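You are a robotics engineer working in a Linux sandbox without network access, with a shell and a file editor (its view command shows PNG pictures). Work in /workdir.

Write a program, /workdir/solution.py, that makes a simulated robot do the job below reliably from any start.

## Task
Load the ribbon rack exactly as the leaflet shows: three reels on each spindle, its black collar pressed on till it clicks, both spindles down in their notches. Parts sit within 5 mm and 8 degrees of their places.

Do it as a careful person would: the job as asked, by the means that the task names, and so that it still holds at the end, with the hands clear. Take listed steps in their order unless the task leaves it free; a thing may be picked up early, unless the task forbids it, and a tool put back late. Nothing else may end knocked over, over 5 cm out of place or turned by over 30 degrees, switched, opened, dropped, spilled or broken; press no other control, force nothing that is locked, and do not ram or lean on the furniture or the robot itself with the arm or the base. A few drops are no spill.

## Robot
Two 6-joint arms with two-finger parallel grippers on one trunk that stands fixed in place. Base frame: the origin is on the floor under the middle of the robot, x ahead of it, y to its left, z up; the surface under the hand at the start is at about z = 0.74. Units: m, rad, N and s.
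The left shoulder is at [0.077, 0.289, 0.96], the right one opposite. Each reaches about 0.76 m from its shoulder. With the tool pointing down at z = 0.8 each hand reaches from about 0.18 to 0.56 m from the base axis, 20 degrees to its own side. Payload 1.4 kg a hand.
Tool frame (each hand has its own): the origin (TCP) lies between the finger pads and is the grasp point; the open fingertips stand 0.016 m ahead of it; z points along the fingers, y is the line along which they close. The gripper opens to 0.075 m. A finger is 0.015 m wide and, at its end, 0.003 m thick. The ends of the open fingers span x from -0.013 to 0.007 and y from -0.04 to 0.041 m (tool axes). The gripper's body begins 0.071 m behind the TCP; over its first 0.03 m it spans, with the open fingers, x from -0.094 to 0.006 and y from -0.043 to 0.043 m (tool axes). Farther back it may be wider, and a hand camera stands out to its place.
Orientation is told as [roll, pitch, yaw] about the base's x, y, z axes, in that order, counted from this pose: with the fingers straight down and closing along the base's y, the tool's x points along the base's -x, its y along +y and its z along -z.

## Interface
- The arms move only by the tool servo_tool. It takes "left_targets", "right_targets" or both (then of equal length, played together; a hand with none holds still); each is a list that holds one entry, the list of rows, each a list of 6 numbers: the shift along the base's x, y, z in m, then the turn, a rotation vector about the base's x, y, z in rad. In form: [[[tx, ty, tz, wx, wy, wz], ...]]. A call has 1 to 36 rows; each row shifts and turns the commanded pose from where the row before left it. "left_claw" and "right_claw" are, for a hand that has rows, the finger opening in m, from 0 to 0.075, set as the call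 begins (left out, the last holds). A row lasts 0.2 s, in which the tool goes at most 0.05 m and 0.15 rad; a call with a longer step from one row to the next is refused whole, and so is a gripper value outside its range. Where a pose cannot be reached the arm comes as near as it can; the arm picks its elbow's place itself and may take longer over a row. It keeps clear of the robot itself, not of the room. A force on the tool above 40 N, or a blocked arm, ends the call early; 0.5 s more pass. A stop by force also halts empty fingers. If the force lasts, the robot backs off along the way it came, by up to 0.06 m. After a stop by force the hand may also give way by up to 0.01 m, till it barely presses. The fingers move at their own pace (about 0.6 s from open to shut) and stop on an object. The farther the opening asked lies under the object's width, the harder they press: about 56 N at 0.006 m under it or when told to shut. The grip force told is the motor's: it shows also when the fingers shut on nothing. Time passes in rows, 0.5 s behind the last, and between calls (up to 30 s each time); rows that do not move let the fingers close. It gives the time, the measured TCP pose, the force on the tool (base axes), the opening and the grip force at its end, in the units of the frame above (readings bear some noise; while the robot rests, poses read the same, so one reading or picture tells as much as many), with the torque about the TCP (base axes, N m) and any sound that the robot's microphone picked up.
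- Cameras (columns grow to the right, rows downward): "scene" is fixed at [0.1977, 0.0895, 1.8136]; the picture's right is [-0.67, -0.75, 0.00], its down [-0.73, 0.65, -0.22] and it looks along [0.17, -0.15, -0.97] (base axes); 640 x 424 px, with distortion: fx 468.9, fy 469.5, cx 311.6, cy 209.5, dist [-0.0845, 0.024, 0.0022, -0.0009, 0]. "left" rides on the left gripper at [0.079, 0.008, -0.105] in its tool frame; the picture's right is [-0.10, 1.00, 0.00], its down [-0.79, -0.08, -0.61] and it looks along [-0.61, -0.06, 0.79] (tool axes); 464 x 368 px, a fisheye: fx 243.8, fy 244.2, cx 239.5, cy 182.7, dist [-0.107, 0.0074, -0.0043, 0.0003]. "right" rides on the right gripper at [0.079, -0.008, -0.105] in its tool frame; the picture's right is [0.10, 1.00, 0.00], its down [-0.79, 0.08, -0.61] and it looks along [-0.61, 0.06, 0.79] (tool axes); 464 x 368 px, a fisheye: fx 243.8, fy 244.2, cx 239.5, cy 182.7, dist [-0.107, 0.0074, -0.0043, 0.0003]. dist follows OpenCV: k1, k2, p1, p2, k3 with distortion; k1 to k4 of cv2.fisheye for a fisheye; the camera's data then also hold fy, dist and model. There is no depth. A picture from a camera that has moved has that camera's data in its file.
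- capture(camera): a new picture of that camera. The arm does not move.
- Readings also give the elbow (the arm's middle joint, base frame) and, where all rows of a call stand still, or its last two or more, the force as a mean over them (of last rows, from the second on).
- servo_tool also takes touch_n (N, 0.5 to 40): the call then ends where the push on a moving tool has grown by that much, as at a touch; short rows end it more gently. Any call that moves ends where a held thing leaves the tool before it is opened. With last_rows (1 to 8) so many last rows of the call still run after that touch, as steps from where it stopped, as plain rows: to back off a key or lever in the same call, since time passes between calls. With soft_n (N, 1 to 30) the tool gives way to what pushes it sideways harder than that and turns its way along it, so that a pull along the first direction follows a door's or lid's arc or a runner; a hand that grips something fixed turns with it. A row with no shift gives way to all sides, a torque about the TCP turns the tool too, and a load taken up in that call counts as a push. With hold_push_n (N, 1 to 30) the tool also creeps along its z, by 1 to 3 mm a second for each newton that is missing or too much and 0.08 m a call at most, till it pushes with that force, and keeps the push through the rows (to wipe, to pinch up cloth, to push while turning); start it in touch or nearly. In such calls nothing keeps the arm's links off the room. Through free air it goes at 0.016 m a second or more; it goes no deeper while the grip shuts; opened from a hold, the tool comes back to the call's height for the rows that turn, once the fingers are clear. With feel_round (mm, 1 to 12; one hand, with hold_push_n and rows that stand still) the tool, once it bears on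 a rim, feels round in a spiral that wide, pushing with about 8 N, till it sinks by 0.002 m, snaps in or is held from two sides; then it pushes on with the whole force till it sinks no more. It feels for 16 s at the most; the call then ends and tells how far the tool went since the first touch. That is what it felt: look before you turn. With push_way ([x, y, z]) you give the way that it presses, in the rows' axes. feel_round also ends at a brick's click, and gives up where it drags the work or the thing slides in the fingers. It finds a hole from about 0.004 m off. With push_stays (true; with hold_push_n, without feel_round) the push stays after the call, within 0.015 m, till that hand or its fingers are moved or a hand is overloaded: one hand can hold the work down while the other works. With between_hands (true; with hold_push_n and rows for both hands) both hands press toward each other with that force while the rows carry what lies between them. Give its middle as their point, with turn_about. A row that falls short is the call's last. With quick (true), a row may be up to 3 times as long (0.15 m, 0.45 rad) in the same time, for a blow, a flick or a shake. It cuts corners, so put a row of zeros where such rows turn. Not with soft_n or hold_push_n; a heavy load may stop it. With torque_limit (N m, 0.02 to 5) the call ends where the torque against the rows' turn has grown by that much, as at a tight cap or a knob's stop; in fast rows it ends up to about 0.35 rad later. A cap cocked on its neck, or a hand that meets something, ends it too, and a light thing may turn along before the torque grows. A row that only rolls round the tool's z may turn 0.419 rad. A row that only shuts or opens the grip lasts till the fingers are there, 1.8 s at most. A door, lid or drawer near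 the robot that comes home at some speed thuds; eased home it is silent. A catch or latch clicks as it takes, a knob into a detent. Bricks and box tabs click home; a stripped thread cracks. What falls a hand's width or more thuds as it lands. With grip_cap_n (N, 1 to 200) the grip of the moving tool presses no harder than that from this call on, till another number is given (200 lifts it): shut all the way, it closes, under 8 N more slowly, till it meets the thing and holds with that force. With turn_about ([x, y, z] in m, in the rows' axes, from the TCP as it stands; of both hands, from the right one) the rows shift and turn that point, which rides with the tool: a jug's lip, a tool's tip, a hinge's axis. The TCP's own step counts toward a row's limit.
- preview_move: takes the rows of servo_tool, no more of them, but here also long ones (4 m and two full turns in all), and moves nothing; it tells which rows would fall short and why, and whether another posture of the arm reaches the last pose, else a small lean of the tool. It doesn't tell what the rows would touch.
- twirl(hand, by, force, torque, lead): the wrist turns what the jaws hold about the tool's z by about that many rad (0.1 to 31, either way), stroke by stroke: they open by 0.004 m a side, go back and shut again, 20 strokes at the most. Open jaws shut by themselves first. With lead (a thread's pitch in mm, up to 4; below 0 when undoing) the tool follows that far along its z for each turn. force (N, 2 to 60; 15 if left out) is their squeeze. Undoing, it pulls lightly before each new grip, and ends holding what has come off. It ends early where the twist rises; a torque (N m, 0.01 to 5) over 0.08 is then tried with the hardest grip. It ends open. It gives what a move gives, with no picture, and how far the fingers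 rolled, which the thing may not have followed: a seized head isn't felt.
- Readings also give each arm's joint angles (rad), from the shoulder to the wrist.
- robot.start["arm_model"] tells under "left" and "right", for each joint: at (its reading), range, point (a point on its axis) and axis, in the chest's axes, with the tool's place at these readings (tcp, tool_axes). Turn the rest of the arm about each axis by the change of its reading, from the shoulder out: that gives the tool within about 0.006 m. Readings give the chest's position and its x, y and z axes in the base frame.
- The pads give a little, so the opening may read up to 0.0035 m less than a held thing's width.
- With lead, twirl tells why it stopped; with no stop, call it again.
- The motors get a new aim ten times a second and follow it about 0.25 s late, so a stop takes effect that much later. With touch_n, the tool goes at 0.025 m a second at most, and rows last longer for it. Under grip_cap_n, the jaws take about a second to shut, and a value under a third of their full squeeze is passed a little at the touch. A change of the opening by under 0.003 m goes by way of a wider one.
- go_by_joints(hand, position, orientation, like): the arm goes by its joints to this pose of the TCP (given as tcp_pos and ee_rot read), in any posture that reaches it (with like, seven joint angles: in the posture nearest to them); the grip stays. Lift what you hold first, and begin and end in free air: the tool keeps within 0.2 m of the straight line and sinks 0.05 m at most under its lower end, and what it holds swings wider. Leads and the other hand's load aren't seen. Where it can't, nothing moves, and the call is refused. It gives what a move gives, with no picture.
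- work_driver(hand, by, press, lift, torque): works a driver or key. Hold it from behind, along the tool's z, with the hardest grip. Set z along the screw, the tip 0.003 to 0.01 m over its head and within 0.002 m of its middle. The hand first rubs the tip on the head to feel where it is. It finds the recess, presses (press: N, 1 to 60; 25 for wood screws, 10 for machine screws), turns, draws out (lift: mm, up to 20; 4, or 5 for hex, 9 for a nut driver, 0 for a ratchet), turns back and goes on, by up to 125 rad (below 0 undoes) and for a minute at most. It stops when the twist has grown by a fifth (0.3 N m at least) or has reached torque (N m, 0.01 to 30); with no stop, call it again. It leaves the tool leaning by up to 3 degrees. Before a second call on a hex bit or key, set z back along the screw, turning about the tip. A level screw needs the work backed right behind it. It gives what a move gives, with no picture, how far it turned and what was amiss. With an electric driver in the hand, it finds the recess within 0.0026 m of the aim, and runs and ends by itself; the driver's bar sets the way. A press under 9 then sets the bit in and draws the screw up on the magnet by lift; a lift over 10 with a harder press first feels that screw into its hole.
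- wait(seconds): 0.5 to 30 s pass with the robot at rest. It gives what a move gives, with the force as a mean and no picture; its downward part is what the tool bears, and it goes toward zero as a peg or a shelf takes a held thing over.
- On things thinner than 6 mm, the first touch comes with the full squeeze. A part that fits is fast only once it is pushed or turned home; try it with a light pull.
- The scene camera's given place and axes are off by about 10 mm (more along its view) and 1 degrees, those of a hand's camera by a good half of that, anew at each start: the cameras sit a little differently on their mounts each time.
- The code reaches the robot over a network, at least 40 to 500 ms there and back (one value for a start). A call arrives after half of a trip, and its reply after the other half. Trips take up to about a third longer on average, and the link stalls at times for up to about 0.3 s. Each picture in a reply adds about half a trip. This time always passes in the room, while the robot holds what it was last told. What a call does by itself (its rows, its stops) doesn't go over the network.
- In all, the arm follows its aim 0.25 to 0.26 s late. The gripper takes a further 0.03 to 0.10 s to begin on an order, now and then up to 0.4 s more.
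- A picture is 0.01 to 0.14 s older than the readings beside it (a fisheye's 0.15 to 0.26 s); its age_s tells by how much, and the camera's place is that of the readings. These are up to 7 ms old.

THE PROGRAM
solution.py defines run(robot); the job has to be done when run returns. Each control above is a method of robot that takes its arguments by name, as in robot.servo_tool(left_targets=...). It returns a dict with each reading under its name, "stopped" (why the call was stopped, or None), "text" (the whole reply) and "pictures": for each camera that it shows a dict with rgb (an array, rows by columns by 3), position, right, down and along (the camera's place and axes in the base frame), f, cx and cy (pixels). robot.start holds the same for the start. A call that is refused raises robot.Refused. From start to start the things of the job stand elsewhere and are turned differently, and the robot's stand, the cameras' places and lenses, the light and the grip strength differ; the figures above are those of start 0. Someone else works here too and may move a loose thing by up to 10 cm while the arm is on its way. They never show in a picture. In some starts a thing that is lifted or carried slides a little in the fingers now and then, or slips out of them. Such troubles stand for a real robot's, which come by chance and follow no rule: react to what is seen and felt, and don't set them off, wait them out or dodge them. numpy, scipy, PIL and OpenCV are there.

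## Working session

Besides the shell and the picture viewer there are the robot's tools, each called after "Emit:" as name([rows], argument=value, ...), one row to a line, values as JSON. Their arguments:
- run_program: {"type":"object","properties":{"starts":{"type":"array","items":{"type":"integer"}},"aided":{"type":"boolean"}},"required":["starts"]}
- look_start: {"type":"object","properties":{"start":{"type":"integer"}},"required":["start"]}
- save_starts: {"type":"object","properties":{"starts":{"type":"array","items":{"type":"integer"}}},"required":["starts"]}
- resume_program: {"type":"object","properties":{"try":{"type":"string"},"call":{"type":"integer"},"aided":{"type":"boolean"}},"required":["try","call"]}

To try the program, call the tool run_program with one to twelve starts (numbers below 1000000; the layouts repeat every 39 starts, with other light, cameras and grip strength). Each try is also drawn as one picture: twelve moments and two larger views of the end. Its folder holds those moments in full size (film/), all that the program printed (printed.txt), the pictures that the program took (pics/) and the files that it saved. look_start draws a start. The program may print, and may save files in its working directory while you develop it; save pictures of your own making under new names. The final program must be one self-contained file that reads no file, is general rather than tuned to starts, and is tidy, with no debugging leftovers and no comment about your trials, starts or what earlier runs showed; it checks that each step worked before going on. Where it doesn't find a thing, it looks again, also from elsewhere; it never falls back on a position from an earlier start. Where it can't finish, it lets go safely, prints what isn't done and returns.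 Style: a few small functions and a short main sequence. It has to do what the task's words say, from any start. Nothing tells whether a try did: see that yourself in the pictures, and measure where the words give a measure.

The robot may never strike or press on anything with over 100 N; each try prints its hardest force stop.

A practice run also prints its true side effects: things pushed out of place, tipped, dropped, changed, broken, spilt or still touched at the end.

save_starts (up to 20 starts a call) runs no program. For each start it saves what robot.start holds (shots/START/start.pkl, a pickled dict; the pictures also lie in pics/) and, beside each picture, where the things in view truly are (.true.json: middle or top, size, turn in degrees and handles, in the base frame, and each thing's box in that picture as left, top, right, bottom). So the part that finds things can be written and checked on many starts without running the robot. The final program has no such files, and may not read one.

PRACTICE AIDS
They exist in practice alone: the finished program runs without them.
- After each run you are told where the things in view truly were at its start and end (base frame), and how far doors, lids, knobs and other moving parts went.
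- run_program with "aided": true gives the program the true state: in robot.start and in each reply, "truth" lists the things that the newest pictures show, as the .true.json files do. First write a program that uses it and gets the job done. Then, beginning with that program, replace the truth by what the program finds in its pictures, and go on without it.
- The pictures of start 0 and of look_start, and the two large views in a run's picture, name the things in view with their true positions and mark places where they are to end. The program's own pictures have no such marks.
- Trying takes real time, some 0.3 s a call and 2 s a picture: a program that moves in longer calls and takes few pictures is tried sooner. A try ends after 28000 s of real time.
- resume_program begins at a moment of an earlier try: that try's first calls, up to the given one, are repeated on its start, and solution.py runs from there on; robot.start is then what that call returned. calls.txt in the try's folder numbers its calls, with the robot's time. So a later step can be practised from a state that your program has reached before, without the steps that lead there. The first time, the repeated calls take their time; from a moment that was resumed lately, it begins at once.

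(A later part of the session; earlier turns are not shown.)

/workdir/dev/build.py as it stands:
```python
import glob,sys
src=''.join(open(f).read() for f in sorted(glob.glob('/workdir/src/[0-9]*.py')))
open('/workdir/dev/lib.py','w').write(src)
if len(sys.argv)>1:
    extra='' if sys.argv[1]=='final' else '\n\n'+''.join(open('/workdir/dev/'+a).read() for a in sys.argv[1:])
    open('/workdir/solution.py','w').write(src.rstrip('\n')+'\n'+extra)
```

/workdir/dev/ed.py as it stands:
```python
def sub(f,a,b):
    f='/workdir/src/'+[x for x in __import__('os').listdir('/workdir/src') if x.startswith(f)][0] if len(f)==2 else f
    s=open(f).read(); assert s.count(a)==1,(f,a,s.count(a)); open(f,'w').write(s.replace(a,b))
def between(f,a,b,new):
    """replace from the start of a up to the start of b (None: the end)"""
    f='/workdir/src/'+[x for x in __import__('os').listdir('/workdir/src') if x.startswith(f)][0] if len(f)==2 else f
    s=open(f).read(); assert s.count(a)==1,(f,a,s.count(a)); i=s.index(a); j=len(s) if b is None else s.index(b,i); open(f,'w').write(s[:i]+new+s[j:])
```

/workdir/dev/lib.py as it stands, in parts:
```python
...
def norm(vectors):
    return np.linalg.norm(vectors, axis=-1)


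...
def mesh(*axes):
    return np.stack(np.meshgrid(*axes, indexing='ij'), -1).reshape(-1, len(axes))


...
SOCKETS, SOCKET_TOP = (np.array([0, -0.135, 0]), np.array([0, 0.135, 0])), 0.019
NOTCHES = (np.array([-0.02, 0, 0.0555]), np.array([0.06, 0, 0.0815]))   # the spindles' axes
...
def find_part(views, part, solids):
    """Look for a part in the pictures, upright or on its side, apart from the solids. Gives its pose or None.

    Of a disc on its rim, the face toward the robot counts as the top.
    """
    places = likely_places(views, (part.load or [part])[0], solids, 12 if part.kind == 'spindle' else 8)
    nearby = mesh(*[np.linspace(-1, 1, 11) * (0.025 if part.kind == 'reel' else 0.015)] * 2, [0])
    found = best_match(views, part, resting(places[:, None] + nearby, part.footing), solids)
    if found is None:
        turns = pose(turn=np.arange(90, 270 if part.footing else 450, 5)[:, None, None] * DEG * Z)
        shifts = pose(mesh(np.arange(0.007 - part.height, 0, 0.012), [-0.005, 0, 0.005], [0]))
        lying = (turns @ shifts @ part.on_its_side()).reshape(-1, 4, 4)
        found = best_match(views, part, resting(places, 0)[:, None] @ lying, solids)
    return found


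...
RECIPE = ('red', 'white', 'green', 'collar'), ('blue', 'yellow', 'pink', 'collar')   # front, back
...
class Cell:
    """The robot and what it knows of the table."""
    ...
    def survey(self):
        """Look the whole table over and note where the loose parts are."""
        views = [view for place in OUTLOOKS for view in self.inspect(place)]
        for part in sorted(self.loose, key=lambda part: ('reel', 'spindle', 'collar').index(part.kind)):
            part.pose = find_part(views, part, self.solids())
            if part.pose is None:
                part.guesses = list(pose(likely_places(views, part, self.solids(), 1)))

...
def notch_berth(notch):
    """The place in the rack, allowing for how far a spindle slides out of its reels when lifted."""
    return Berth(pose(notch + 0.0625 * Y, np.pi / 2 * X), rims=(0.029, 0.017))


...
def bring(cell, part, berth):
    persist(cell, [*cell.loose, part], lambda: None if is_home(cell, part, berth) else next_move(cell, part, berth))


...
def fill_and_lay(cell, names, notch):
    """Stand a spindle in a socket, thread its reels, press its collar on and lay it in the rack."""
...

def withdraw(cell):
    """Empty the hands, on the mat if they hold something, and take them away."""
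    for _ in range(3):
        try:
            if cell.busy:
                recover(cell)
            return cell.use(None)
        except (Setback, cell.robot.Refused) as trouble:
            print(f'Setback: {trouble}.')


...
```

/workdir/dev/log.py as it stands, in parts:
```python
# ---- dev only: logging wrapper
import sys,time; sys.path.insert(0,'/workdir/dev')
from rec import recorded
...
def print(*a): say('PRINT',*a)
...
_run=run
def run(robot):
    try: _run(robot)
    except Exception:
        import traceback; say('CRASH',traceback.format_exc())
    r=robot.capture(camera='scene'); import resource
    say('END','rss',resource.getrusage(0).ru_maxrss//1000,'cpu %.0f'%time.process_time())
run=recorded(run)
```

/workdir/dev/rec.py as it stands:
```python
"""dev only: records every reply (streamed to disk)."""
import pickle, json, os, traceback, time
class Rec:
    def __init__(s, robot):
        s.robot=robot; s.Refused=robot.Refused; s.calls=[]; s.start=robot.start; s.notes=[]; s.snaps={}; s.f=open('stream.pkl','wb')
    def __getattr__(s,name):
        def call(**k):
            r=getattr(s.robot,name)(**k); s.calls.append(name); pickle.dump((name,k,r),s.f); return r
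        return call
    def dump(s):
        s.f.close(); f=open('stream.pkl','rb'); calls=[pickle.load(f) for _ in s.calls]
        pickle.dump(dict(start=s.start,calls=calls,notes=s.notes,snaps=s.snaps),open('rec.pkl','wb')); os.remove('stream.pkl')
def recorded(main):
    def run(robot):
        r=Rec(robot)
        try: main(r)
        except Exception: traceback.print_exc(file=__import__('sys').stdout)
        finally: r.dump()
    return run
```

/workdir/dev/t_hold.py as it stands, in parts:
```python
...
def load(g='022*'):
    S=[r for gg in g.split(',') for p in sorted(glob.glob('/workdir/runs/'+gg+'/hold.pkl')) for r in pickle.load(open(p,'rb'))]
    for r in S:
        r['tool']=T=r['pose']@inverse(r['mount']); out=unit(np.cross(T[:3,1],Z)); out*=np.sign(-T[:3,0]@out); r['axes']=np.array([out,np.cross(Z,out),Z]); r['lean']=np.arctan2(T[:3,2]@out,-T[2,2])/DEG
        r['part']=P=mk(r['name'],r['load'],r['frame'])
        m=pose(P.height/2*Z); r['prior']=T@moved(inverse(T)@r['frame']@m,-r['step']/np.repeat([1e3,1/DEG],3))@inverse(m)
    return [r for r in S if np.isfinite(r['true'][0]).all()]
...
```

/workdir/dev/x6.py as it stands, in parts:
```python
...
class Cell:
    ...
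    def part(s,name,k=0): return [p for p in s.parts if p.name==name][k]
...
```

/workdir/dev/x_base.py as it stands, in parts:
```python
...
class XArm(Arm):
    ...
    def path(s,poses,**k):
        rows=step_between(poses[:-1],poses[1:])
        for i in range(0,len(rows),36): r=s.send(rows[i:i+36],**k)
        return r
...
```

```bash
cd /workdir; cat > /tmp/e.py <<'EOF'
import sys; sys.path.insert(0,'/workdir/dev')
from ed import *
sub('06',"""    nearby = mesh(*[np.linspace(-1, 1, 11)""","""    places = np.vstack([places, SOCKETS]) if part.kind == 'spindle' else places
    nearby = mesh(*[np.linspace(-1, 1, 11)""")
sub('10',"def withdraw(cell):",'''def check_rack(cell):
    """Look at the loaded rack afresh, and put back a spindle that has left its notches."""
    for spindle, notch in zip(cell.spindles, NOTCHES):
        spindle.pose, spindle.guesses = None, [spindle.pose]
        bring(cell, spindle, notch_berth(notch))


def withdraw(cell):''')
between('10',"def run(robot):",None,'''def run(robot):
    cell, undone = Cell(robot), ['the front spindle', 'the back spindle', 'the check of the rack']
    try:
        cell.survey()
        for names, notch in zip(RECIPE, NOTCHES):
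            fill_and_lay(cell, names, notch)
            undone.pop(0)
        check_rack(cell)
    except (Setback, robot.Refused) as trouble:
        print(f"Giving up: {trouble}. Not done: {', '.join(undone)}.")
    withdraw(cell)
''')
EOF
python3 /tmp/e.py; python3 dev/build.py log.py; python3 - <<'EOF'
import pickle,glob,numpy as np
for f in sorted(glob.glob('/workdir/runs/02[67]*/rec.pkl')):
    r=pickle.load(open(f,'rb')); a=[];b=[]
    for n,k,rep in r['calls']:
        for h in('left_targets','right_targets'):
            if h in k:
                x=np.array(k[h][0]); a.append(np.linalg.norm(x[:,:3],axis=1).max()); b.append(np.linalg.norm(x[:,3:],axis=1).max())
    print(f.split('/')[3],np.sort(a)[-3:].round(4),np.sort(b)[-3:].round(3))
EOF
du -sh runs; df -h /workdir | tail -1
```

```text
026_start107 [0.0394 0.0396 0.0396] [0.118 0.118 0.121]
026_start108 [0.039  0.0393 0.0395] [0.118 0.118 0.119]
026_start109 [0.0393 0.0395 0.0395] [0.118 0.118 0.119]
026_start110 [0.0392 0.0392 0.0393] [0.118 0.118 0.119]
026_start111 [0.0392 0.0396 0.0396] [0.118 0.118 0.119]
026_start112 [0.0391 0.0392 0.0395] [0.117 0.117 0.118]
026_start113 [0.039  0.0391 0.0393] [0.118 0.119 0.123]
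026_start114 [0.0392 0.0392 0.0393] [0.119 0.119 0.12 ]
026_start115 [0.0393 0.0395 0.0404] [0.117 0.118 0.119]
026_start116 [0.0392 0.0392 0.0395] [0.119 0.119 0.123]
026_start117 [0.0391 0.0391 0.0393] [0.117 0.118 0.118]
026_start118 [0.0392 0.0394 0.0396] [0.119 0.119 0.119]
027_start135 [0.0395 0.0404 0.0407] [0.117 0.118 0.122]
027_start96 [0.0399 0.0406 0.0418] [0.118 0.118 0.126]
5.0G	runs
/dev/vda        252G  7.2G   74G   9% /
```

Emit:
run_program(starts=[119,120,121,122,123,124,125,126,127,128,174,213], aided=true)

```text
start 119: the program ran to its end; ended at 1414 s after 676 calls; force stops 0; side effects: none; picture: runs/029_start119/film.png
truly, at the start (base frame, m): wooden spindle middle [0.297, -0.054, 0.813], turned 160.0 degrees; red ribbon reel middle [0.323, 0.021, 0.76], turned 38.0 degrees; white ribbon reel middle [0.331, 0.326, 0.76], turned 71.0 degrees; green ribbon reel middle [0.505, 0.406, 0.76], turned -40.0 degrees; wooden spindle middle [0.342, 0.158, 0.813], turned -169.0 degrees; blue ribbon reel middle [0.448, -0.207, 0.76], turned -90.0 degrees; yellow ribbon reel middle [0.526, 0.199, 0.76], turned -114.0 degrees; pink ribbon reel middle [0.588, 0.039, 0.76], turned 15.0 degrees; black collar middle [0.345, 0.404, 0.755], turned 154.0 degrees; black collar middle [0.488, -0.049, 0.755], turned -43.0 degrees; ribbon rack middle [0.46, 0.085, 0.796], turned -90.0 degrees; ribbon project board middle [0.44, 0.085, 0.754], turned -90.0 degrees
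truly, at the end (base frame, m): wooden spindle middle [0.42, 0.085, 0.805], turned 0.0 degrees; red ribbon reel middle [0.42, 0.108, 0.804], turned 180.0 degrees; white ribbon reel middle [0.42, 0.084, 0.804], turned -180.0 degrees; green ribbon reel middle [0.42, 0.062, 0.804], turned 0.0 degrees; wooden spindle middle [0.5, 0.085, 0.831], turned 0.0 degrees; blue ribbon reel middle [0.5, 0.108, 0.83], turned 0.0 degrees; yellow ribbon reel middle [0.5, 0.084, 0.83], turned 180.0 degrees; pink ribbon reel middle [0.5, 0.062, 0.83], turned 180.0 degrees; black collar middle [0.5, 0.045, 0.831], turned 180.0 degrees; black collar middle [0.42, 0.045, 0.805], turned -180.0 degrees

start 120: the program ran to its end; ended at 936 s after 409 calls; force stops 0; side effects: none; picture: runs/029_start120/film.png
truly, at the start (base frame, m): wooden spindle middle [0.469, -0.118, 0.813], turned -89.0 degrees; red ribbon reel middle [0.4, -0.175, 0.76], turned 68.0 degrees; white ribbon reel middle [0.251, 0.329, 0.759], turned 50.0 degrees; green ribbon reel middle [0.42, 0.28, 0.76], turned 130.0 degrees; wooden spindle middle [0.39, -0.392, 0.804], turned -11.0 degrees; blue ribbon reel middle [0.233, -0.036, 0.76], turned 165.0 degrees; yellow ribbon reel middle [0.477, 0.183, 0.76], turned 132.0 degrees; pink ribbon reel middle [0.254, -0.311, 0.76], turned -134.0 degrees; black collar middle [0.244, 0.177, 0.755], turned 41.0 degrees; black collar middle [0.237, -0.217, 0.755], turned 55.0 degrees; ribbon rack middle [0.36, -0.015, 0.796], turned -90.0 degrees; ribbon project board middle [0.34, -0.015, 0.754], turned -90.0 degrees; ribbon leaflet middle [0.65, 0.022, 0.873], turned -93.0 degrees
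truly, at the end (base frame, m): wooden spindle middle [0.32, -0.016, 0.805], turned -180.0 degrees; red ribbon reel middle [0.32, 0.007, 0.804], turned 180.0 degrees; white ribbon reel middle [0.32, -0.016, 0.804], turned 0.0 degrees; green ribbon reel middle [0.319, -0.039, 0.804], turned 0.0 degrees; wooden spindle middle [0.399, -0.015, 0.831], turned -180.0 degrees; blue ribbon reel middle [0.4, 0.007, 0.83], turned 0.0 degrees; yellow ribbon reel middle [0.399, -0.015, 0.83], turned 180.0 degrees; pink ribbon reel middle [0.4, -0.038, 0.83], turned -180.0 degrees; black collar middle [0.4, -0.055, 0.831], turned -180.0 degrees; black collar middle [0.32, -0.056, 0.805], turned 180.0 degrees

start 121: the program ran to its end; ended at 663 s after 285 calls; force stops 0; side effects: ribbon reel green is still touched; picture: runs/029_start121/film.png
truly, at the start (base frame, m): wooden spindle middle [0.471, -0.089, 0.813], turned -117.0 degrees; red ribbon reel middle [0.254, -0.064, 0.76], turned 30.0 degrees; white ribbon reel middle [0.274, 0.304, 0.76], turned 150.0 degrees; green ribbon reel middle [0.264, 0.158, 0.76], turned -11.0 degrees; wooden spindle middle [0.338, -0.084, 0.813], turned 177.0 degrees; blue ribbon reel middle [0.29, -0.281, 0.76], turned 1.0 degrees; yellow ribbon reel middle [0.458, 0.157, 0.76], turned 65.0 degrees; pink ribbon reel middle [0.44, -0.262, 0.76], turned 41.0 degrees; black collar middle [0.515, 0.328, 0.755], turned -106.0 degrees; black collar middle [0.527, 0.034, 0.755], turned 81.0 degrees; ribbon rack middle [0.41, 0.035, 0.796], turned -90.0 degrees; ribbon project board middle [0.39, 0.035, 0.754], turned -90.0 degrees
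truly, at the end (base frame, m): wooden spindle middle [0.471, -0.089, 0.813], turned -117.0 degrees; red ribbon reel middle [0.399, -0.061, 0.785], turned -17.0 degrees; white ribbon reel middle [0.405, -0.04, 0.79], turned 159.0 degrees; green ribbon reel middle [0.385, -0.091, 0.944], turned -86.0 degrees; wooden spindle middle [0.405, -0.039, 0.789], turned 166.0 degrees; blue ribbon reel middle [0.29, -0.281, 0.76], turned 1.0 degrees; yellow ribbon reel middle [0.458, 0.157, 0.76], turned 65.0 degrees; pink ribbon reel middle [0.44, -0.262, 0.76], turned 41.0 degrees; black collar middle [0.515, 0.328, 0.755], turned -106.0 degrees; black collar middle [0.385, -0.089, 0.961], turned -47.0 degrees; ribbon rack middle [0.41, 0.036, 0.796], turned -90.0 degrees; ribbon project board middle [0.39, 0.035, 0.754], turned -90.0 degrees; ribbon leaflet middle [0.712, 0.034, 0.873], turned -97.0 degrees

start 122: the program ran to its end; ended at 885 s after 397 calls; force stops 0; side effects: none; picture: runs/029_start122/film.png
truly, at the start (base frame, m): wooden spindle middle [0.301, 0.323, 0.813], turned 13.0 degrees; red ribbon reel middle [0.528, -0.154, 0.76], turned -101.0 degrees; white ribbon reel middle [0.434, 0.318, 0.76], turned 106.0 degrees; green ribbon reel middle [0.324, 0.156, 0.76], turned -15.0 degrees; wooden spindle middle [0.635, -0.224, 0.751], turned -93.0 degrees; blue ribbon reel middle [0.437, -0.342, 0.751], turned -169.0 degrees; yellow ribbon reel middle [0.513, 0.218, 0.76], turned 100.0 degrees; pink ribbon reel middle [0.329, -0.23, 0.76], turned 178.0 degrees; black collar middle [0.408, 0.4, 0.746], turned -52.0 degrees; black collar middle [0.509, -0.077, 0.755], turned -65.0 degrees; ribbon rack middle [0.41,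 0.035, 0.796], turned -90.0 degrees; ribbon project board middle [0.39, 0.035, 0.754], turned -90.0 degrees
truly, at the end (base frame, m): wooden spindle middle [0.45, 0.035, 0.831], turned 0.0 degrees; red ribbon reel middle [0.37, 0.058, 0.804], turned 0.0 degrees; white ribbon reel middle [0.37, 0.035, 0.804], turned 180.0 degrees; green ribbon reel middle [0.37, 0.012, 0.804], turned 180.0 degrees; wooden spindle middle [0.37, 0.035, 0.805], turned -1.0 degrees; blue ribbon reel middle [0.45, 0.057, 0.83], turned 0.0 degrees; yellow ribbon reel middle [0.45, 0.034, 0.83], turned 180.0 degrees; pink ribbon reel middle [0.45, 0.012, 0.83], turned -1.0 degrees; black collar middle [0.45, -0.005, 0.831], turned 0.0 degrees; black collar middle [0.37, -0.005, 0.805], turned -180.0 degrees

start 123: the program ran to its end; ended at 837 s after 410 calls; force stops 0; side effects: none; picture: runs/029_start123/film.png
truly, at the start (base frame, m): wooden spindle middle [0.4, 0.282, 0.804], turned 130.0 degrees; red ribbon reel middle [0.499, -0.23, 0.758], turned -86.0 degrees; white ribbon reel middle [0.25, 0.078, 0.76], turned -168.0 degrees; green ribbon reel middle [0.325, 0.263, 0.76], turned 38.0 degrees; wooden spindle middle [0.242, -0.088, 0.813], turned 65.0 degrees; blue ribbon reel middle [0.197, -0.342, 0.76], turned -23.0 degrees; yellow ribbon reel middle [0.392, 0.052, 0.76], turned 46.0 degrees; pink ribbon reel middle [0.454, -0.377, 0.76], turned -96.0 degrees; black collar middle [0.41, -0.214, 0.755], turned -22.0 degrees; black collar middle [0.494, -0.151, 0.754], turned 50.0 degrees; ribbon rack middle [0.36, -0.065, 0.796], turned -90.0 degrees; ribbon project board middle [0.34, -0.065, 0.754], turned -90.0 degrees; ribbon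 leaflet middle [0.66, -0.184, 0.873], turned -85.0 degrees
truly, at the end (base frame, m): wooden spindle middle [0.399, -0.065, 0.831], turned -180.0 degrees; red ribbon reel middle [0.32, -0.041, 0.804], turned -180.0 degrees; white ribbon reel middle [0.32, -0.064, 0.804], turned 0.0 degrees; green ribbon reel middle [0.32, -0.086, 0.804], turned -180.0 degrees; wooden spindle middle [0.32, -0.064, 0.805], turned -180.0 degrees; blue ribbon reel middle [0.399, -0.043, 0.83], turned -180.0 degrees; yellow ribbon reel middle [0.399, -0.065, 0.83], turned -180.0 degrees; pink ribbon reel middle [0.4, -0.088, 0.83], turned -180.0 degrees; black collar middle [0.32, -0.104, 0.805], turned 0.0 degrees; black collar middle [0.399, -0.105, 0.831], turned -180.0 degrees

start 124: the program ran to its end; ended at 769 s after 362 calls; force stops 0; side effects: none; picture: runs/029_start124/film.png
truly, at the start (base frame, m): wooden spindle middle [0.321, 0.044, 0.813], turned -130.0 degrees; red ribbon reel middle [0.328, -0.07, 0.76], turned -174.0 degrees; white ribbon reel middle [0.355, 0.117, 0.76], turned 33.0 degrees; green ribbon reel middle [0.548, 0.121, 0.76], turned 113.0 degrees; wooden spindle middle [0.284, -0.291, 0.804], turned 88.0 degrees; blue ribbon reel middle [0.353, -0.265, 0.76], turned 91.0 degrees; yellow ribbon reel middle [0.364, 0.33, 0.759], turned -35.0 degrees; pink ribbon reel middle [0.506, -0.29, 0.76], turned 1.0 degrees; black collar middle [0.548, 0.29, 0.755], turned -73.0 degrees; black collar middle [0.402, -0.346, 0.755], turned 136.0 degrees; ribbon rack middle [0.46, -0.015, 0.796], turned -90.0 degrees; ribbon project board middle [0.44, -0.015, 0.754], turned -90.0 degrees
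truly, at the end (base frame, m): wooden spindle middle [0.5, -0.015, 0.831], turned 0.0 degrees; red ribbon reel middle [0.421, 0.009, 0.804], turned 0.0 degrees; white ribbon reel middle [0.421, -0.015, 0.804], turned 180.0 degrees; green ribbon reel middle [0.421, -0.037, 0.804], turned 180.0 degrees; wooden spindle middle [0.421, -0.014, 0.805], turned 0.0 degrees; blue ribbon reel middle [0.5, 0.008, 0.83], turned 0.0 degrees; yellow ribbon reel middle [0.5, -0.015, 0.83], turned 0.0 degrees; pink ribbon reel middle [0.5, -0.038, 0.83], turned -180.0 degrees; black collar middle [0.5, -0.055, 0.831], turned 0.0 degrees; black collar middle [0.421, -0.054, 0.805], turned 0.0 degrees

start 125: the program ran to its end; ended at 822 s after 314 calls; force stops 0; side effects: none; picture: runs/029_start125/film.png
truly, at the start (base frame, m): wooden spindle middle [0.323, -0.164, 0.813], turned 50.0 degrees; red ribbon reel middle [0.395, -0.346, 0.751], turned -149.0 degrees; white ribbon reel middle [0.235, 0.349, 0.76], turned 68.0 degrees; green ribbon reel middle [0.402, 0.271, 0.76], turned 172.0 degrees; wooden spindle middle [0.365, 0.137, 0.813], turned -9.0 degrees; blue ribbon reel middle [0.204, -0.205, 0.76], turned -88.0 degrees; yellow ribbon reel middle [0.207, 0.088, 0.76], turned 178.0 degrees; pink ribbon reel middle [0.384, -0.242, 0.76], turned -105.0 degrees; black collar middle [0.228, 0.186, 0.755], turned -179.0 degrees; black collar middle [0.264, -0.289, 0.755], turned 164.0 degrees; ribbon rack middle [0.36, 0.035, 0.796], turned -90.0 degrees; ribbon project board middle [0.34, 0.035, 0.754], turned -90.0 degrees; ribbon leaflet middle [0.632, 0.103, 0.873], turned -91.0 degrees
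truly, at the end (base frame, m): wooden spindle middle [0.321, 0.034, 0.805], turned 4.0 degrees; red ribbon reel middle [0.32, 0.056, 0.804], turned 0.0 degrees; white ribbon reel middle [0.321, 0.033, 0.804], turned 0.0 degrees; green ribbon reel middle [0.321, 0.011, 0.804], turned 0.0 degrees; wooden spindle middle [0.4, 0.033, 0.831], turned -180.0 degrees; blue ribbon reel middle [0.4, 0.056, 0.83], turned -180.0 degrees; yellow ribbon reel middle [0.4, 0.034, 0.83], turned 0.0 degrees; pink ribbon reel middle [0.4, 0.01, 0.83], turned 0.0 degrees; black collar middle [0.4, -0.007, 0.831], turned 0.0 degrees; black collar middle [0.321, -0.006, 0.805], turned 0.0 degrees

start 126: the program ran to its end; ended at 128 s after 75 calls; force stops 0; side effects: ribbon spindle0 is still touched; picture: runs/029_start126/film.png
truly, at the start (base frame, m): wooden spindle middle [0.598, -0.073, 0.804], turned -169.0 degrees; red ribbon reel middle [0.433, -0.344, 0.76], turned 145.0 degrees; white ribbon reel middle [0.56, 0.249, 0.76], turned 6.0 degrees; green ribbon reel middle [0.436, 0.204, 0.76], turned 98.0 degrees; wooden spindle middle [0.604, 0.041, 0.804], turned -166.0 degrees; blue ribbon reel middle [0.385, -0.132, 0.76], turned 15.0 degrees; yellow ribbon reel middle [0.452, 0.374, 0.751], turned 28.0 degrees; pink ribbon reel middle [0.332, -0.331, 0.76], turned -66.0 degrees; black collar middle [0.456, 0.291, 0.755], turned 156.0 degrees; black collar middle [0.557, -0.194, 0.755], turned 84.0 degrees; ribbon rack middle [0.46, -0.015, 0.796], turned -90.0 degrees; ribbon project board middle [0.44, -0.015, 0.754], turned -90.0 degrees
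truly, at the end (base frame, m): wooden spindle middle [0.581, -0.079, 0.925], turned -170.0 degrees; red ribbon reel middle [0.433, -0.344, 0.76], turned 145.0 degrees; white ribbon reel middle [0.56, 0.249, 0.76], turned 6.0 degrees; green ribbon reel middle [0.436, 0.204, 0.76], turned 98.0 degrees; wooden spindle middle [0.604, 0.041, 0.804], turned -166.0 degrees; blue ribbon reel middle [0.327, -0.03, 0.76], turned -154.0 degrees; yellow ribbon reel middle [0.452, 0.374, 0.751], turned 28.0 degrees; pink ribbon reel middle [0.332, -0.331, 0.76], turned -66.0 degrees; black collar middle [0.456, 0.291, 0.755], turned 156.0 degrees; black collar middle [0.557, -0.194, 0.755], turned 84.0 degrees; ribbon rack middle [0.46, -0.015, 0.796], turned -90.0 degrees; ribbon leaflet middle [0.769, -0.018, 0.873], turned -84.0 degrees; ribbon project board middle [0.44, -0.015, 0.754], turned -90.0 degrees

start 127: the program ran to its end; ended at 601 s after 353 calls; force stops 0; side effects: none; picture: runs/029_start127/film.png
truly, at the start (base frame, m): wooden spindle middle [0.277, 0.334, 0.813], turned -130.0 degrees; red ribbon reel middle [0.299, -0.268, 0.76], turned 167.0 degrees; white ribbon reel middle [0.441, 0.4, 0.756], turned -64.0 degrees; green ribbon reel middle [0.303, 0.244, 0.76], turned 30.0 degrees; wooden spindle middle [0.403, -0.317, 0.804], turned -2.0 degrees; blue ribbon reel middle [0.408, -0.159, 0.76], turned -171.0 degrees; yellow ribbon reel middle [0.473, 0.164, 0.76], turned 108.0 degrees; pink ribbon reel middle [0.498, -0.13, 0.76], turned -158.0 degrees; black collar middle [0.236, 0.015, 0.753], turned 145.0 degrees; black collar middle [0.391, -0.242, 0.755], turned -160.0 degrees; ribbon rack middle [0.41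, 0.035, 0.796], turned -90.0 degrees; ribbon project board middle [0.39, 0.035, 0.754], turned -90.0 degrees
truly, at the end (base frame, m): wooden spindle middle [0.45, 0.035, 0.831], turned 0.0 degrees; red ribbon reel middle [0.37, 0.058, 0.804], turned 0.0 degrees; white ribbon reel middle [0.371, 0.035, 0.804], turned 0.0 degrees; green ribbon reel middle [0.37, 0.012, 0.804], turned -180.0 degrees; wooden spindle middle [0.37, 0.035, 0.805], turned -180.0 degrees; blue ribbon reel middle [0.45, 0.058, 0.83], turned 0.0 degrees; yellow ribbon reel middle [0.45, 0.035, 0.83], turned 0.0 degrees; pink ribbon reel middle [0.45, 0.013, 0.83], turned 0.0 degrees; black collar middle [0.45, -0.005, 0.831], turned 0.0 degrees; black collar middle [0.371, -0.005, 0.805], turned 0.0 degrees

start 128: the program ran to its end; ended at 683 s after 396 calls; force stops 0; side effects: none; picture: runs/029_start128/film.png
truly, at the start (base frame, m): wooden spindle middle [0.488, 0.097, 0.813], turned -98.0 degrees; red ribbon reel middle [0.317, -0.163, 0.76], turned 123.0 degrees; white ribbon reel middle [0.279, 0.398, 0.756], turned -126.0 degrees; green ribbon reel middle [0.418, 0.352, 0.76], turned -21.0 degrees; wooden spindle middle [0.486, 0.172, 0.813], turned -155.0 degrees; blue ribbon reel middle [0.498, -0.242, 0.758], turned -93.0 degrees; yellow ribbon reel middle [0.33, 0.275, 0.76], turned -17.0 degrees; pink ribbon reel middle [0.195, -0.1, 0.76], turned 76.0 degrees; black collar middle [0.23, 0.079, 0.755], turned -175.0 degrees; black collar middle [0.389, -0.342, 0.746], turned 1.0 degrees; ribbon rack middle [0.36, 0.035, 0.796], turned -90.0 degrees; ribbon project board middle [0.34, 0.035, 0.754], turned -90.0 degrees; ribbon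 leaflet middle [0.67, -0.028, 0.873], turned -99.0 degrees
truly, at the end (base frame, m): wooden spindle middle [0.319, 0.034, 0.805], turned 0.0 degrees; red ribbon reel middle [0.32, 0.057, 0.804], turned 0.0 degrees; white ribbon reel middle [0.319, 0.034, 0.804], turned 0.0 degrees; green ribbon reel middle [0.319, 0.011, 0.804], turned 0.0 degrees; wooden spindle middle [0.4, 0.035, 0.831], turned 0.0 degrees; blue ribbon reel middle [0.4, 0.058, 0.83], turned 180.0 degrees; yellow ribbon reel middle [0.4, 0.035, 0.83], turned 180.0 degrees; pink ribbon reel middle [0.4, 0.013, 0.83], turned -1.0 degrees; black collar middle [0.319, -0.006, 0.805], turned 0.0 degrees; black collar middle [0.4, -0.005, 0.831], turned 180.0 degrees

start 174: the program ran to its end; ended at 529 s after 243 calls; force stops 0; side effects: ribbon spindle1 is still touched; picture: runs/029_start174/film.png
truly, at the start (base frame, m): wooden spindle middle [0.322, 0.134, 0.813], turned 146.0 degrees; red ribbon reel middle [0.738, -0.035, 0.76], turned 114.0 degrees; white ribbon reel middle [0.462, 0.201, 0.76], turned -67.0 degrees; green ribbon reel middle [0.25, 0.168, 0.76], turned -42.0 degrees; wooden spindle middle [0.496, -0.172, 0.804], turned 135.0 degrees; blue ribbon reel middle [0.679, -0.151, 0.76], turned -163.0 degrees; yellow ribbon reel middle [0.327, 0.047, 0.76], turned -26.0 degrees; pink ribbon reel middle [0.793, -0.146, 0.758], turned -146.0 degrees; black collar middle [0.537, -0.049, 0.755], turned 47.0 degrees; black collar middle [0.606, -0.252, 0.755], turned 46.0 degrees; ribbon rack middle [0.513, 0.067, 0.796], turned -45.0 degrees; ribbon project board middle [0.499, 0.053, 0.754], turned -45.0 degrees; ribbon leaflet middle [0.651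, 0.34, 0.873], turned -57.0 degrees
truly, at the end (base frame, m): wooden spindle middle [0.594, -0.042, 0.814], turned 111.0 degrees; red ribbon reel middle [0.616, -0.118, 0.76], turned 116.0 degrees; white ribbon reel middle [0.462, 0.201, 0.76], turned -67.0 degrees; green ribbon reel middle [0.25, 0.168, 0.76], turned -42.0 degrees; wooden spindle middle [0.408, 0.134, 0.854], turned 8.0 degrees; blue ribbon reel middle [0.395, -0.011, 0.76], turned -133.0 degrees; yellow ribbon reel middle [0.327, 0.047, 0.76], turned -26.0 degrees; pink ribbon reel middle [0.658, -0.187, 0.76], turned -144.0 degrees; black collar middle [0.537, -0.05, 0.755], turned 47.0 degrees; black collar middle [0.606, -0.252, 0.755], turned 45.0 degrees; ribbon rack middle [0.513, 0.067, 0.796], turned -45.0 degrees; ribbon project board middle [0.499, 0.053, 0.754], turned -45.0 degrees; ribbon leaflet middle [0.651, 0.34, 0.873], turned -57.0 degrees

start 213: the program ran to its end; ended at 1242 s after 613 calls; force stops 0; side effects: none; picture: runs/029_start213/film.png
truly, at the start (base frame, m): wooden spindle middle [0.322, 0.134, 0.813], turned 146.0 degrees; red ribbon reel middle [0.738, -0.035, 0.76], turned 114.0 degrees; white ribbon reel middle [0.462, 0.201, 0.76], turned -67.0 degrees; green ribbon reel middle [0.25, 0.168, 0.76], turned -42.0 degrees; wooden spindle middle [0.496, -0.172, 0.804], turned 135.0 degrees; blue ribbon reel middle [0.679, -0.151, 0.76], turned -163.0 degrees; yellow ribbon reel middle [0.327, 0.047, 0.76], turned -26.0 degrees; pink ribbon reel middle [0.793, -0.146, 0.758], turned -146.0 degrees; black collar middle [0.537, -0.05, 0.755], turned 47.0 degrees; black collar middle [0.606, -0.252, 0.755], turned 45.0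 degrees; ribbon rack middle [0.513, 0.067, 0.796], turned -45.0 degrees; ribbon project board middle [0.499, 0.053, 0.754], turned -45.0 degrees; ribbon leaflet middle [0.651, 0.34, 0.873], turned -57.0 degrees
truly, at the end (base frame, m): wooden spindle middle [0.542, 0.095, 0.831], turned 45.0 degrees; red ribbon reel middle [0.469, 0.055, 0.804], turned -135.0 degrees; white ribbon reel middle [0.485, 0.04, 0.804], turned -135.0 degrees; green ribbon reel middle [0.501, 0.023, 0.804], turned -135.0 degrees; wooden spindle middle [0.485, 0.04, 0.805], turned -135.0 degrees; blue ribbon reel middle [0.526, 0.111, 0.83], turned -135.0 degrees; yellow ribbon reel middle [0.542, 0.095, 0.83], turned -136.0 degrees; pink ribbon reel middle [0.558, 0.079, 0.83], turned -136.0 degrees; black collar middle [0.513, 0.011, 0.805], turned 45.0 degrees; black collar middle [0.57, 0.067, 0.831], turned 45.0 degrees; ribbon rack middle [0.513, 0.067, 0.796], turned -45.0 degrees; ribbon project board middle [0.499, 0.053, 0.754], turned -45.0 degrees; ribbon leaflet middle [0.651, 0.34, 0.873], turned -57.0 degrees
```

```bash
cd /workdir; cp -r src bak/src_10; for s in 121 126 174 119; do echo "=== $s"; grep "PRINT\|CRASH\|Error" runs/029_start$s/log.txt | cut -c1-150 | head -24; done; echo; for s in 120 122 123 124 125 127 128 213; do echo "=== $s"; grep "PRINT\|CRASH\|Error" runs/029_start$s/log.txt | cut -c1-150 | head; done
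```

```text
=== 121
  58   124s PRINT Setback: the red part is not where it was.
 246   501s PRINT Setback: the spindle part does not go down.
 252   523s PRINT Setback: the spindle part sits askew in the fingers.
 257   544s PRINT Setback: the spindle part sits askew in the fingers.
 267   583s PRINT Setback: the spindle part sits askew in the fingers.
 271   606s PRINT Setback: the right arm fell short.
 275   623s PRINT Setback: the right arm fell short.
 280   640s PRINT Setback: the spindle part sits askew in the fingers.
 283   654s PRINT Setback: row 1 steps farther than a row can; nothing moved.
 283   654s CRASH Traceback (most recent call last):
    if D['n']>int(open('/workdir/dev/maxset.txt').read()): raise KeyError('dev limit')
KeyError: 'dev limit'
=== 126
  41    97s PRINT Setback: the right arm does not reach.
  44   100s PRINT Setback: row 1 steps farther than a row can; nothing moved.
  48   103s PRINT Setback: row 1 steps farther than a row can; nothing moved.
  51   107s PRINT Setback: row 1 steps farther than a row can; nothing moved.
  54   111s PRINT Setback: row 1 steps farther than a row can; nothing moved.
  57   114s PRINT Setback: row 1 steps farther than a row can; nothing moved.
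  60   117s PRINT Setback: row 1 steps farther than a row can; nothing moved.
  63   120s PRINT Setback: row 1 steps farther than a row can; nothing moved.
  66   126s PRINT Setback: row 1 steps farther than a row can; nothing moved.
  66   126s CRASH Traceback (most recent call last):
    if D['n']>int(open('/workdir/dev/maxset.txt').read()): raise KeyError('dev limit')
KeyError: 'dev limit'
=== 174
  23    59s PRINT Setback: the blue part lies otherwise than planned.
  84   159s PRINT Setback: the spindle part is not where it was.
 140   287s PRINT Setback: the fingers have missed the spindle part.
 159   348s PRINT Setback: the spindle part sits askew in the fingers.
 220   450s PRINT Setback: the spindle part sits askew in the fingers.
 225   469s PRINT Setback: the spindle part sits askew in the fingers.
 230   484s PRINT Setback: the spindle part sits askew in the fingers.
 237   510s PRINT Setback: the spindle part does not go down.
 242   526s PRINT Setback: the spindle part sits askew in the fingers.
 242   526s CRASH Traceback (most recent call last):
    if D['n']>int(open('/workdir/dev/maxset.txt').read()): raise KeyError('dev limit')
KeyError: 'dev limit'
=== 119
 228   407s PRINT Setback: the blue part is not where it was.
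 232   414s PRINT Setback: the blue part is not where it was.
 426   772s PRINT Setback: the spindle part is nowhere to be seen.
 466   867s PRINT Setback: the spindle part is nowhere to be seen.
 507   978s PRINT Setback: the spindle part is nowhere to be seen.
 547  1084s PRINT Setback: the spindle part is nowhere to be seen.
 589  1192s PRINT Setback: the spindle part is nowhere to be seen.
 633  1306s PRINT Setback: the spindle part is nowhere to be seen.
 675  1414s PRINT Setback: the spindle part is nowhere to be seen.
 675  1414s CRASH Traceback (most recent call last):
    if D['n']>int(open('/workdir/dev/maxset.txt').read()): raise KeyError('dev limit')
KeyError: 'dev limit'

=== 120
 137   385s PRINT Setback: the green part lies otherwise than planned.
=== 122
 351   759s PRINT Setback: the spindle part is nowhere to be seen.
 389   866s PRINT Setback: the spindle part is nowhere to be seen.
=== 123
=== 124
=== 125
  55   135s PRINT Setback: the red part is not where it was.
 306   629s PRINT Setback: the left arm fell short.
 307   636s PRINT Setback: the left arm fell short.
 308   645s PRINT Setback: the right arm fell short.
 309   680s PRINT Setback: the right arm fell short.
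 310   715s PRINT Setback: the left arm fell short.
 311   750s PRINT Setback: the left arm fell short.
 312   787s PRINT Setback: the right arm fell short.
 313   822s PRINT Setback: the right arm fell short.
 313   822s CRASH Traceback (most recent call last):
=== 127
  68   137s PRINT Setback: the red part is not where it was.
=== 128
 285   475s PRINT Setback: the yellow part is not where it was.
 289   483s PRINT Setback: the yellow part is not where it was.
=== 213
  79   147s PRINT Setback: the spindle part is not where it was.
 137   273s PRINT Setback: the fingers have missed the spindle part.
 148   317s PRINT Setback: the fingers have missed the spindle part.
 159   361s PRINT Setback: the fingers have missed the spindle part.
 165   397s PRINT Setback: the spindle part is not where it was.
 176   442s PRINT Setback: the fingers have missed the spindle part.
 199   508s PRINT Setback: the spindle part is not where it was.
 379   842s PRINT Setback: the spindle part lies otherwise than planned.
 612  1241s CRASH Traceback (most recent call last):
    if D['n']>int(open('/workdir/dev/maxset.txt').read()): raise KeyError('dev limit')
```

```bash
cd /workdir; awk '$1>=19 && $1<=50' runs/029_start126/log.txt | grep -v "  look \|survey" | cut -c1-170; echo; awk '$1>=296' runs/029_start125/log.txt | grep -v "  look " | cut -c1-170 | head -50
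```

```text
  19    56s      travel r [ -56.5 -114.6   77.7] lag [ 0.4 -0.9 -2.6] F [0.1 0.7 0.5] 
  20    56s     loc blue 0 0.75 [71.3 75.2 72.8] at [ -54.9 -116.8   -0.5] moved [ 0.1 -0.  -0.6] axis [ 0.2 -0.2 57.3]
  21    58s      glide r [ -55.6 -115.2   47. ] lag [-0.1 -0.4 -2.5] F [-0.9  0.4  1.9] 
  22    58s     loc blue 0 0.84 [84.1 84.1 84.6] at [ -54.6 -117.    -0.8] moved [ 0.2 -0.2 -0.3] axis [-0.1  0.1 57.3]
  23    60s      nudge r [  0.3  -1.1 -27.9] [ -54.3 -116.8   19.1] lag [-1.1  0.1 -2.5] F [-5.7 -0.6  3.2] 
  24    62s      grip r [ -55.3 -116.5   18. ] lag [-0.  -0.4 -1.4] F [2.1 1.3 0.3] 
  25    63s      glide r [ -56.5 -117.9   40. ] lag [1.4 1.3 4.2] F [ 2.5  1.3 -2.7] 
  25    63s   held, opening 52.8 force 39
  25    63s PUT blue [-113.7  -14.7    0. ]
  27    73s      travel r [-113.4  -14.3   37.2] lag [ 0.1 -0.7 -2.2] F [-0.3 -0.9  1. ] 
  28    73s     hold blue True 0.85 best 0.85 [ 0.2  0.2 -0.3 -0.1 -0.4 -0. ] foot [-111.3  -15.7   36.4]
  29    75s      glide r [-113.6  -15.5   26. ] lag [0.4 0.4 0.4] F [ 5.2  5.  -1.6] 
  30    76s      nudge r [ -0.1   0.6 -13. ] [-113.8  -13.7   14.8] lag [ 0.5 -0.8 -1.5] F [ 0.4 -0.5  0.4] 
  31    77s      nudge r [  0.1  -0.7 -14.8] [-114.2  -13.8    0.9] lag [ 0.9 -1.5 -2.5] F [0.3 0.1 1.1] 
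  32    78s      glide r [-114.   -14.5   19.3] lag [0.6 0.  0. ] F [1.1 0.  0.8] 
  33    79s      grip r [-113.8  -14.2   19.3] lag [ 0.3 -0.1  0. ] F [-0.9  0.1  0.3] 
  34    80s      glide r [-114.9  -15.6   70.8] lag [1.  1.2 3.4] F [ 0.1 -0.4 -0.5] 
  35    80s     loc blue 0 0.72 [71.9 71.9 71.9] at [-113.3  -14.5   -0.5] moved [ 0.3  0.2 -0.5] axis [-0.2  0.1 57.3]
  35    80s     loc blue 0 0.72 [71.9 71.9 71.9] at [-113.3  -14.5   -0.5] moved [ 0.3  0.2 -0.5] axis [-0.2  0.1 57.3]
  35    80s TAKE spindle by right cost 2.1 lean 30 from [158.3 -58.3  -9.3] to [   0.  -135.     1.5]
  36    90s      travel r [139.9 -67.9 124.7] lag [ 0.7 -0.  -2.7] F [-1.6 -0.1  0. ] 
  37    90s     loc spindle 0 0.81 [80.4 80.7 77.3] at [158.3 -58.   -9.7] moved [ 0.1  0.  -0.4] axis [ 0.1 -0.3 57.3]
  38    92s      glide r [148.4 -66.   94.3] lag [ 1.8 -1.  -1.6] F [-2.8 -0.3  0.6] 
  39    92s     loc spindle 0 0.72 [71.2 71.7 69.9] at [158.2 -57.7 -10. ] moved [-0.   0.6 -0.3] axis [ 0.2 -0.  57.3]
  40    95s      nudge r [  5.8   3.3 -26.3] [154.2 -62.2  68.6] lag [ 1.3 -0.  -2.2] F [-17.7  -5.9  -0.1] 
  41    97s      grip r [154.7 -62.4  68. ] lag [ 1.  -0.4 -1.5] F [-1.5 -0.6  0.2] 
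  41    97s PRINT Setback: the right arm does not reach.
  41    97s RECOVER 1
  42    99s      nudge r [  0.    0.  165.5] [162.1 -56.4  42.2] lag [ -1.9  -0.7 111.9] F [-4.5 -1.8  1.9] 
  43   100s      nudge r [  0.    0.  107.9] [155.8 -59.   48.6] lag [  3.5   1.2 213.3] F [-4.5 -2.1  1. ] 
  44   100s     hold spindle True 0.69 best 0.69 [-0.1  0.1  0.2 -0.1 -0.8  0. ] foot [157.5 -58.1  43.5]
  44   100s PUT spindle [   0.  -135.     1.5]
  44   100s PRINT Setback: row 1 steps farther than a row can; nothing moved.
  44   100s RECOVER 2
  45   102s      nudge r [  0.    0.  110.6] [158.2 -57.8  56.3] lag [  3.9   0.8 311.2] F [-1.5 -1.1  1.3] 
  46   103s      nudge r [ 0.   0.  93.8] [156.7 -58.5  57.7] lag [  5.1   1.8 403.7] F [-2.2 -0.4  1.7] 
  48   103s     hold spindle True 0.65 best 0.65 [ 0.  -0.1  0.4 -0.1 -0.3  0.1] foot [163.5 -55.8  66.7]
  48   103s PUT spindle [   0.  -135.     1.5]
  48   103s PRINT Setback: row 1 steps farther than a row can; nothing moved.
  48   103s RECOVER 3
  49   106s      nudge r [ 0.   0.  87.4] [161.5 -56.3  70.1] lag [  6.9   2.2 487.7] F [0.4 0.2 0. ] 
  50   107s      nudge r [ 0.  0. 80.] [157.3 -58.   64.1] lag [  9.8   3.6 573.4] F [ 0.6  0.3 -2.2] 

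 296   602s      grip r [60.2 -6.6 79.8] lag [ 1.3 -0.2  0.5] F [-0.7 -0.6 -0.3] 
 297   604s      glide r [ 55.6 -18.9 127.6] lag [ 2.9 -1.7  5.3] F [ 3.5  4.2 -1. ] 
 298   604s     loc spindle 4 0.62 [61.9 61.9] at [60.7 62.3 83.9] moved [ 0.4 -0.2  0.6] axis [ -0.2 -57.3  -1.6]
 298   604s     loc spindle 4 0.62 [61.9 61.9] at [60.7 62.3 83.9] moved [ 0.4 -0.2  0.6] axis [ -0.2 -57.3  -1.6]
 298   604s SEEK spindle
 299   610s      travel r [ -72.1 -488.7  248.3] lag [-2.1 -1.1  2.1] F [ 2.  -0.8  0.5] 
 300   615s      travel l [-59.5  36.3 200.7] lag [ 2.3 -0.6 -0.6] F [-0.4  0.9  0.3] 
 301   615s     match spindle 1 None
 301   615s     match spindle 1 None
 301   615s     match spindle 1 None
 302   618s      travel l [ -2.6  31.1 199.6] lag [3.1 1.4 0.4] F [-1.8  0.8 -0.9] 
 303   618s     match spindle 2 (array([-19.7,  62.1,  54.6]), array([ -0.5, -57.3,   1.5]))
 303   618s SEEK spindle
 304   622s      travel l [ 10.4  24.  199.7] lag [3.2 1.1 0.4] F [-2.3  1.2 -1. ] 
 305   622s     match spindle 1 None
 305   622s     match spindle 1 None
 305   622s     match spindle 1 (array([103.8,  34.2,  26.7]), array([ -6.1, -56.3,   9. ]))
 305   622s TAKE spindle by left cost 2.8 lean 120 from [103.8  34.2  26.7] to [60.  62.5 81.5]
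 306   629s PRINT Setback: the left arm fell short.
 306   629s RECOVER 2
 306   629s TAKE spindle by right cost 2.9 lean -75 from [103.8  34.2  26.7] to [60.  62.5 81.5]
 307   636s PRINT Setback: the left arm fell short.
 307   636s RECOVER 3
 307   636s TAKE spindle by right cost 2.9 lean -75 from [103.8  34.2  26.7] to [60.  62.5 81.5]
 308   645s PRINT Setback: the right arm fell short.
 308   645s RECOVER 4
 308   645s TAKE spindle by left cost 3.1 lean 120 from [103.8  34.2  26.7] to [60.  62.5 81.5]
 309   680s PRINT Setback: the right arm fell short.
 309   680s RECOVER 5
 309   680s TAKE spindle by left cost 3.1 lean 120 from [103.8  34.2  26.7] to [60.  62.5 81.5]
 310   715s PRINT Setback: the left arm fell short.
 310   715s RECOVER 6
 310   715s TAKE spindle by right cost 4.0 lean -75 from [103.8  34.2  26.7] to [60.  62.5 81.5]
 311   750s PRINT Setback: the left arm fell short.
 311   750s RECOVER 7
 311   750s TAKE spindle by right cost 4.0 lean -75 from [103.8  34.2  26.7] to [60.  62.5 81.5]
 312   787s PRINT Setback: the right arm fell short.
 312   787s RECOVER 8
 312   787s TAKE spindle by left cost 4.2 lean 120 from [103.8  34.2  26.7] to [60.  62.5 81.5]
 313   822s PRINT Setback: the right arm fell short.
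 313   822s RECOVER 9
 313   822s CRASH Traceback (most recent call last):
  File "solution.py", line 1744, in run
    try: _run(robot)
         ~~~~^^^^^^^
  File "solution.py", line 1646, in run
    check_rack(cell)
    ~~~~~~~~~~^^^^^^
  File "solution.py", line 1625, in check_rack
    bring(cell, spindle, notch_berth(notch))
```

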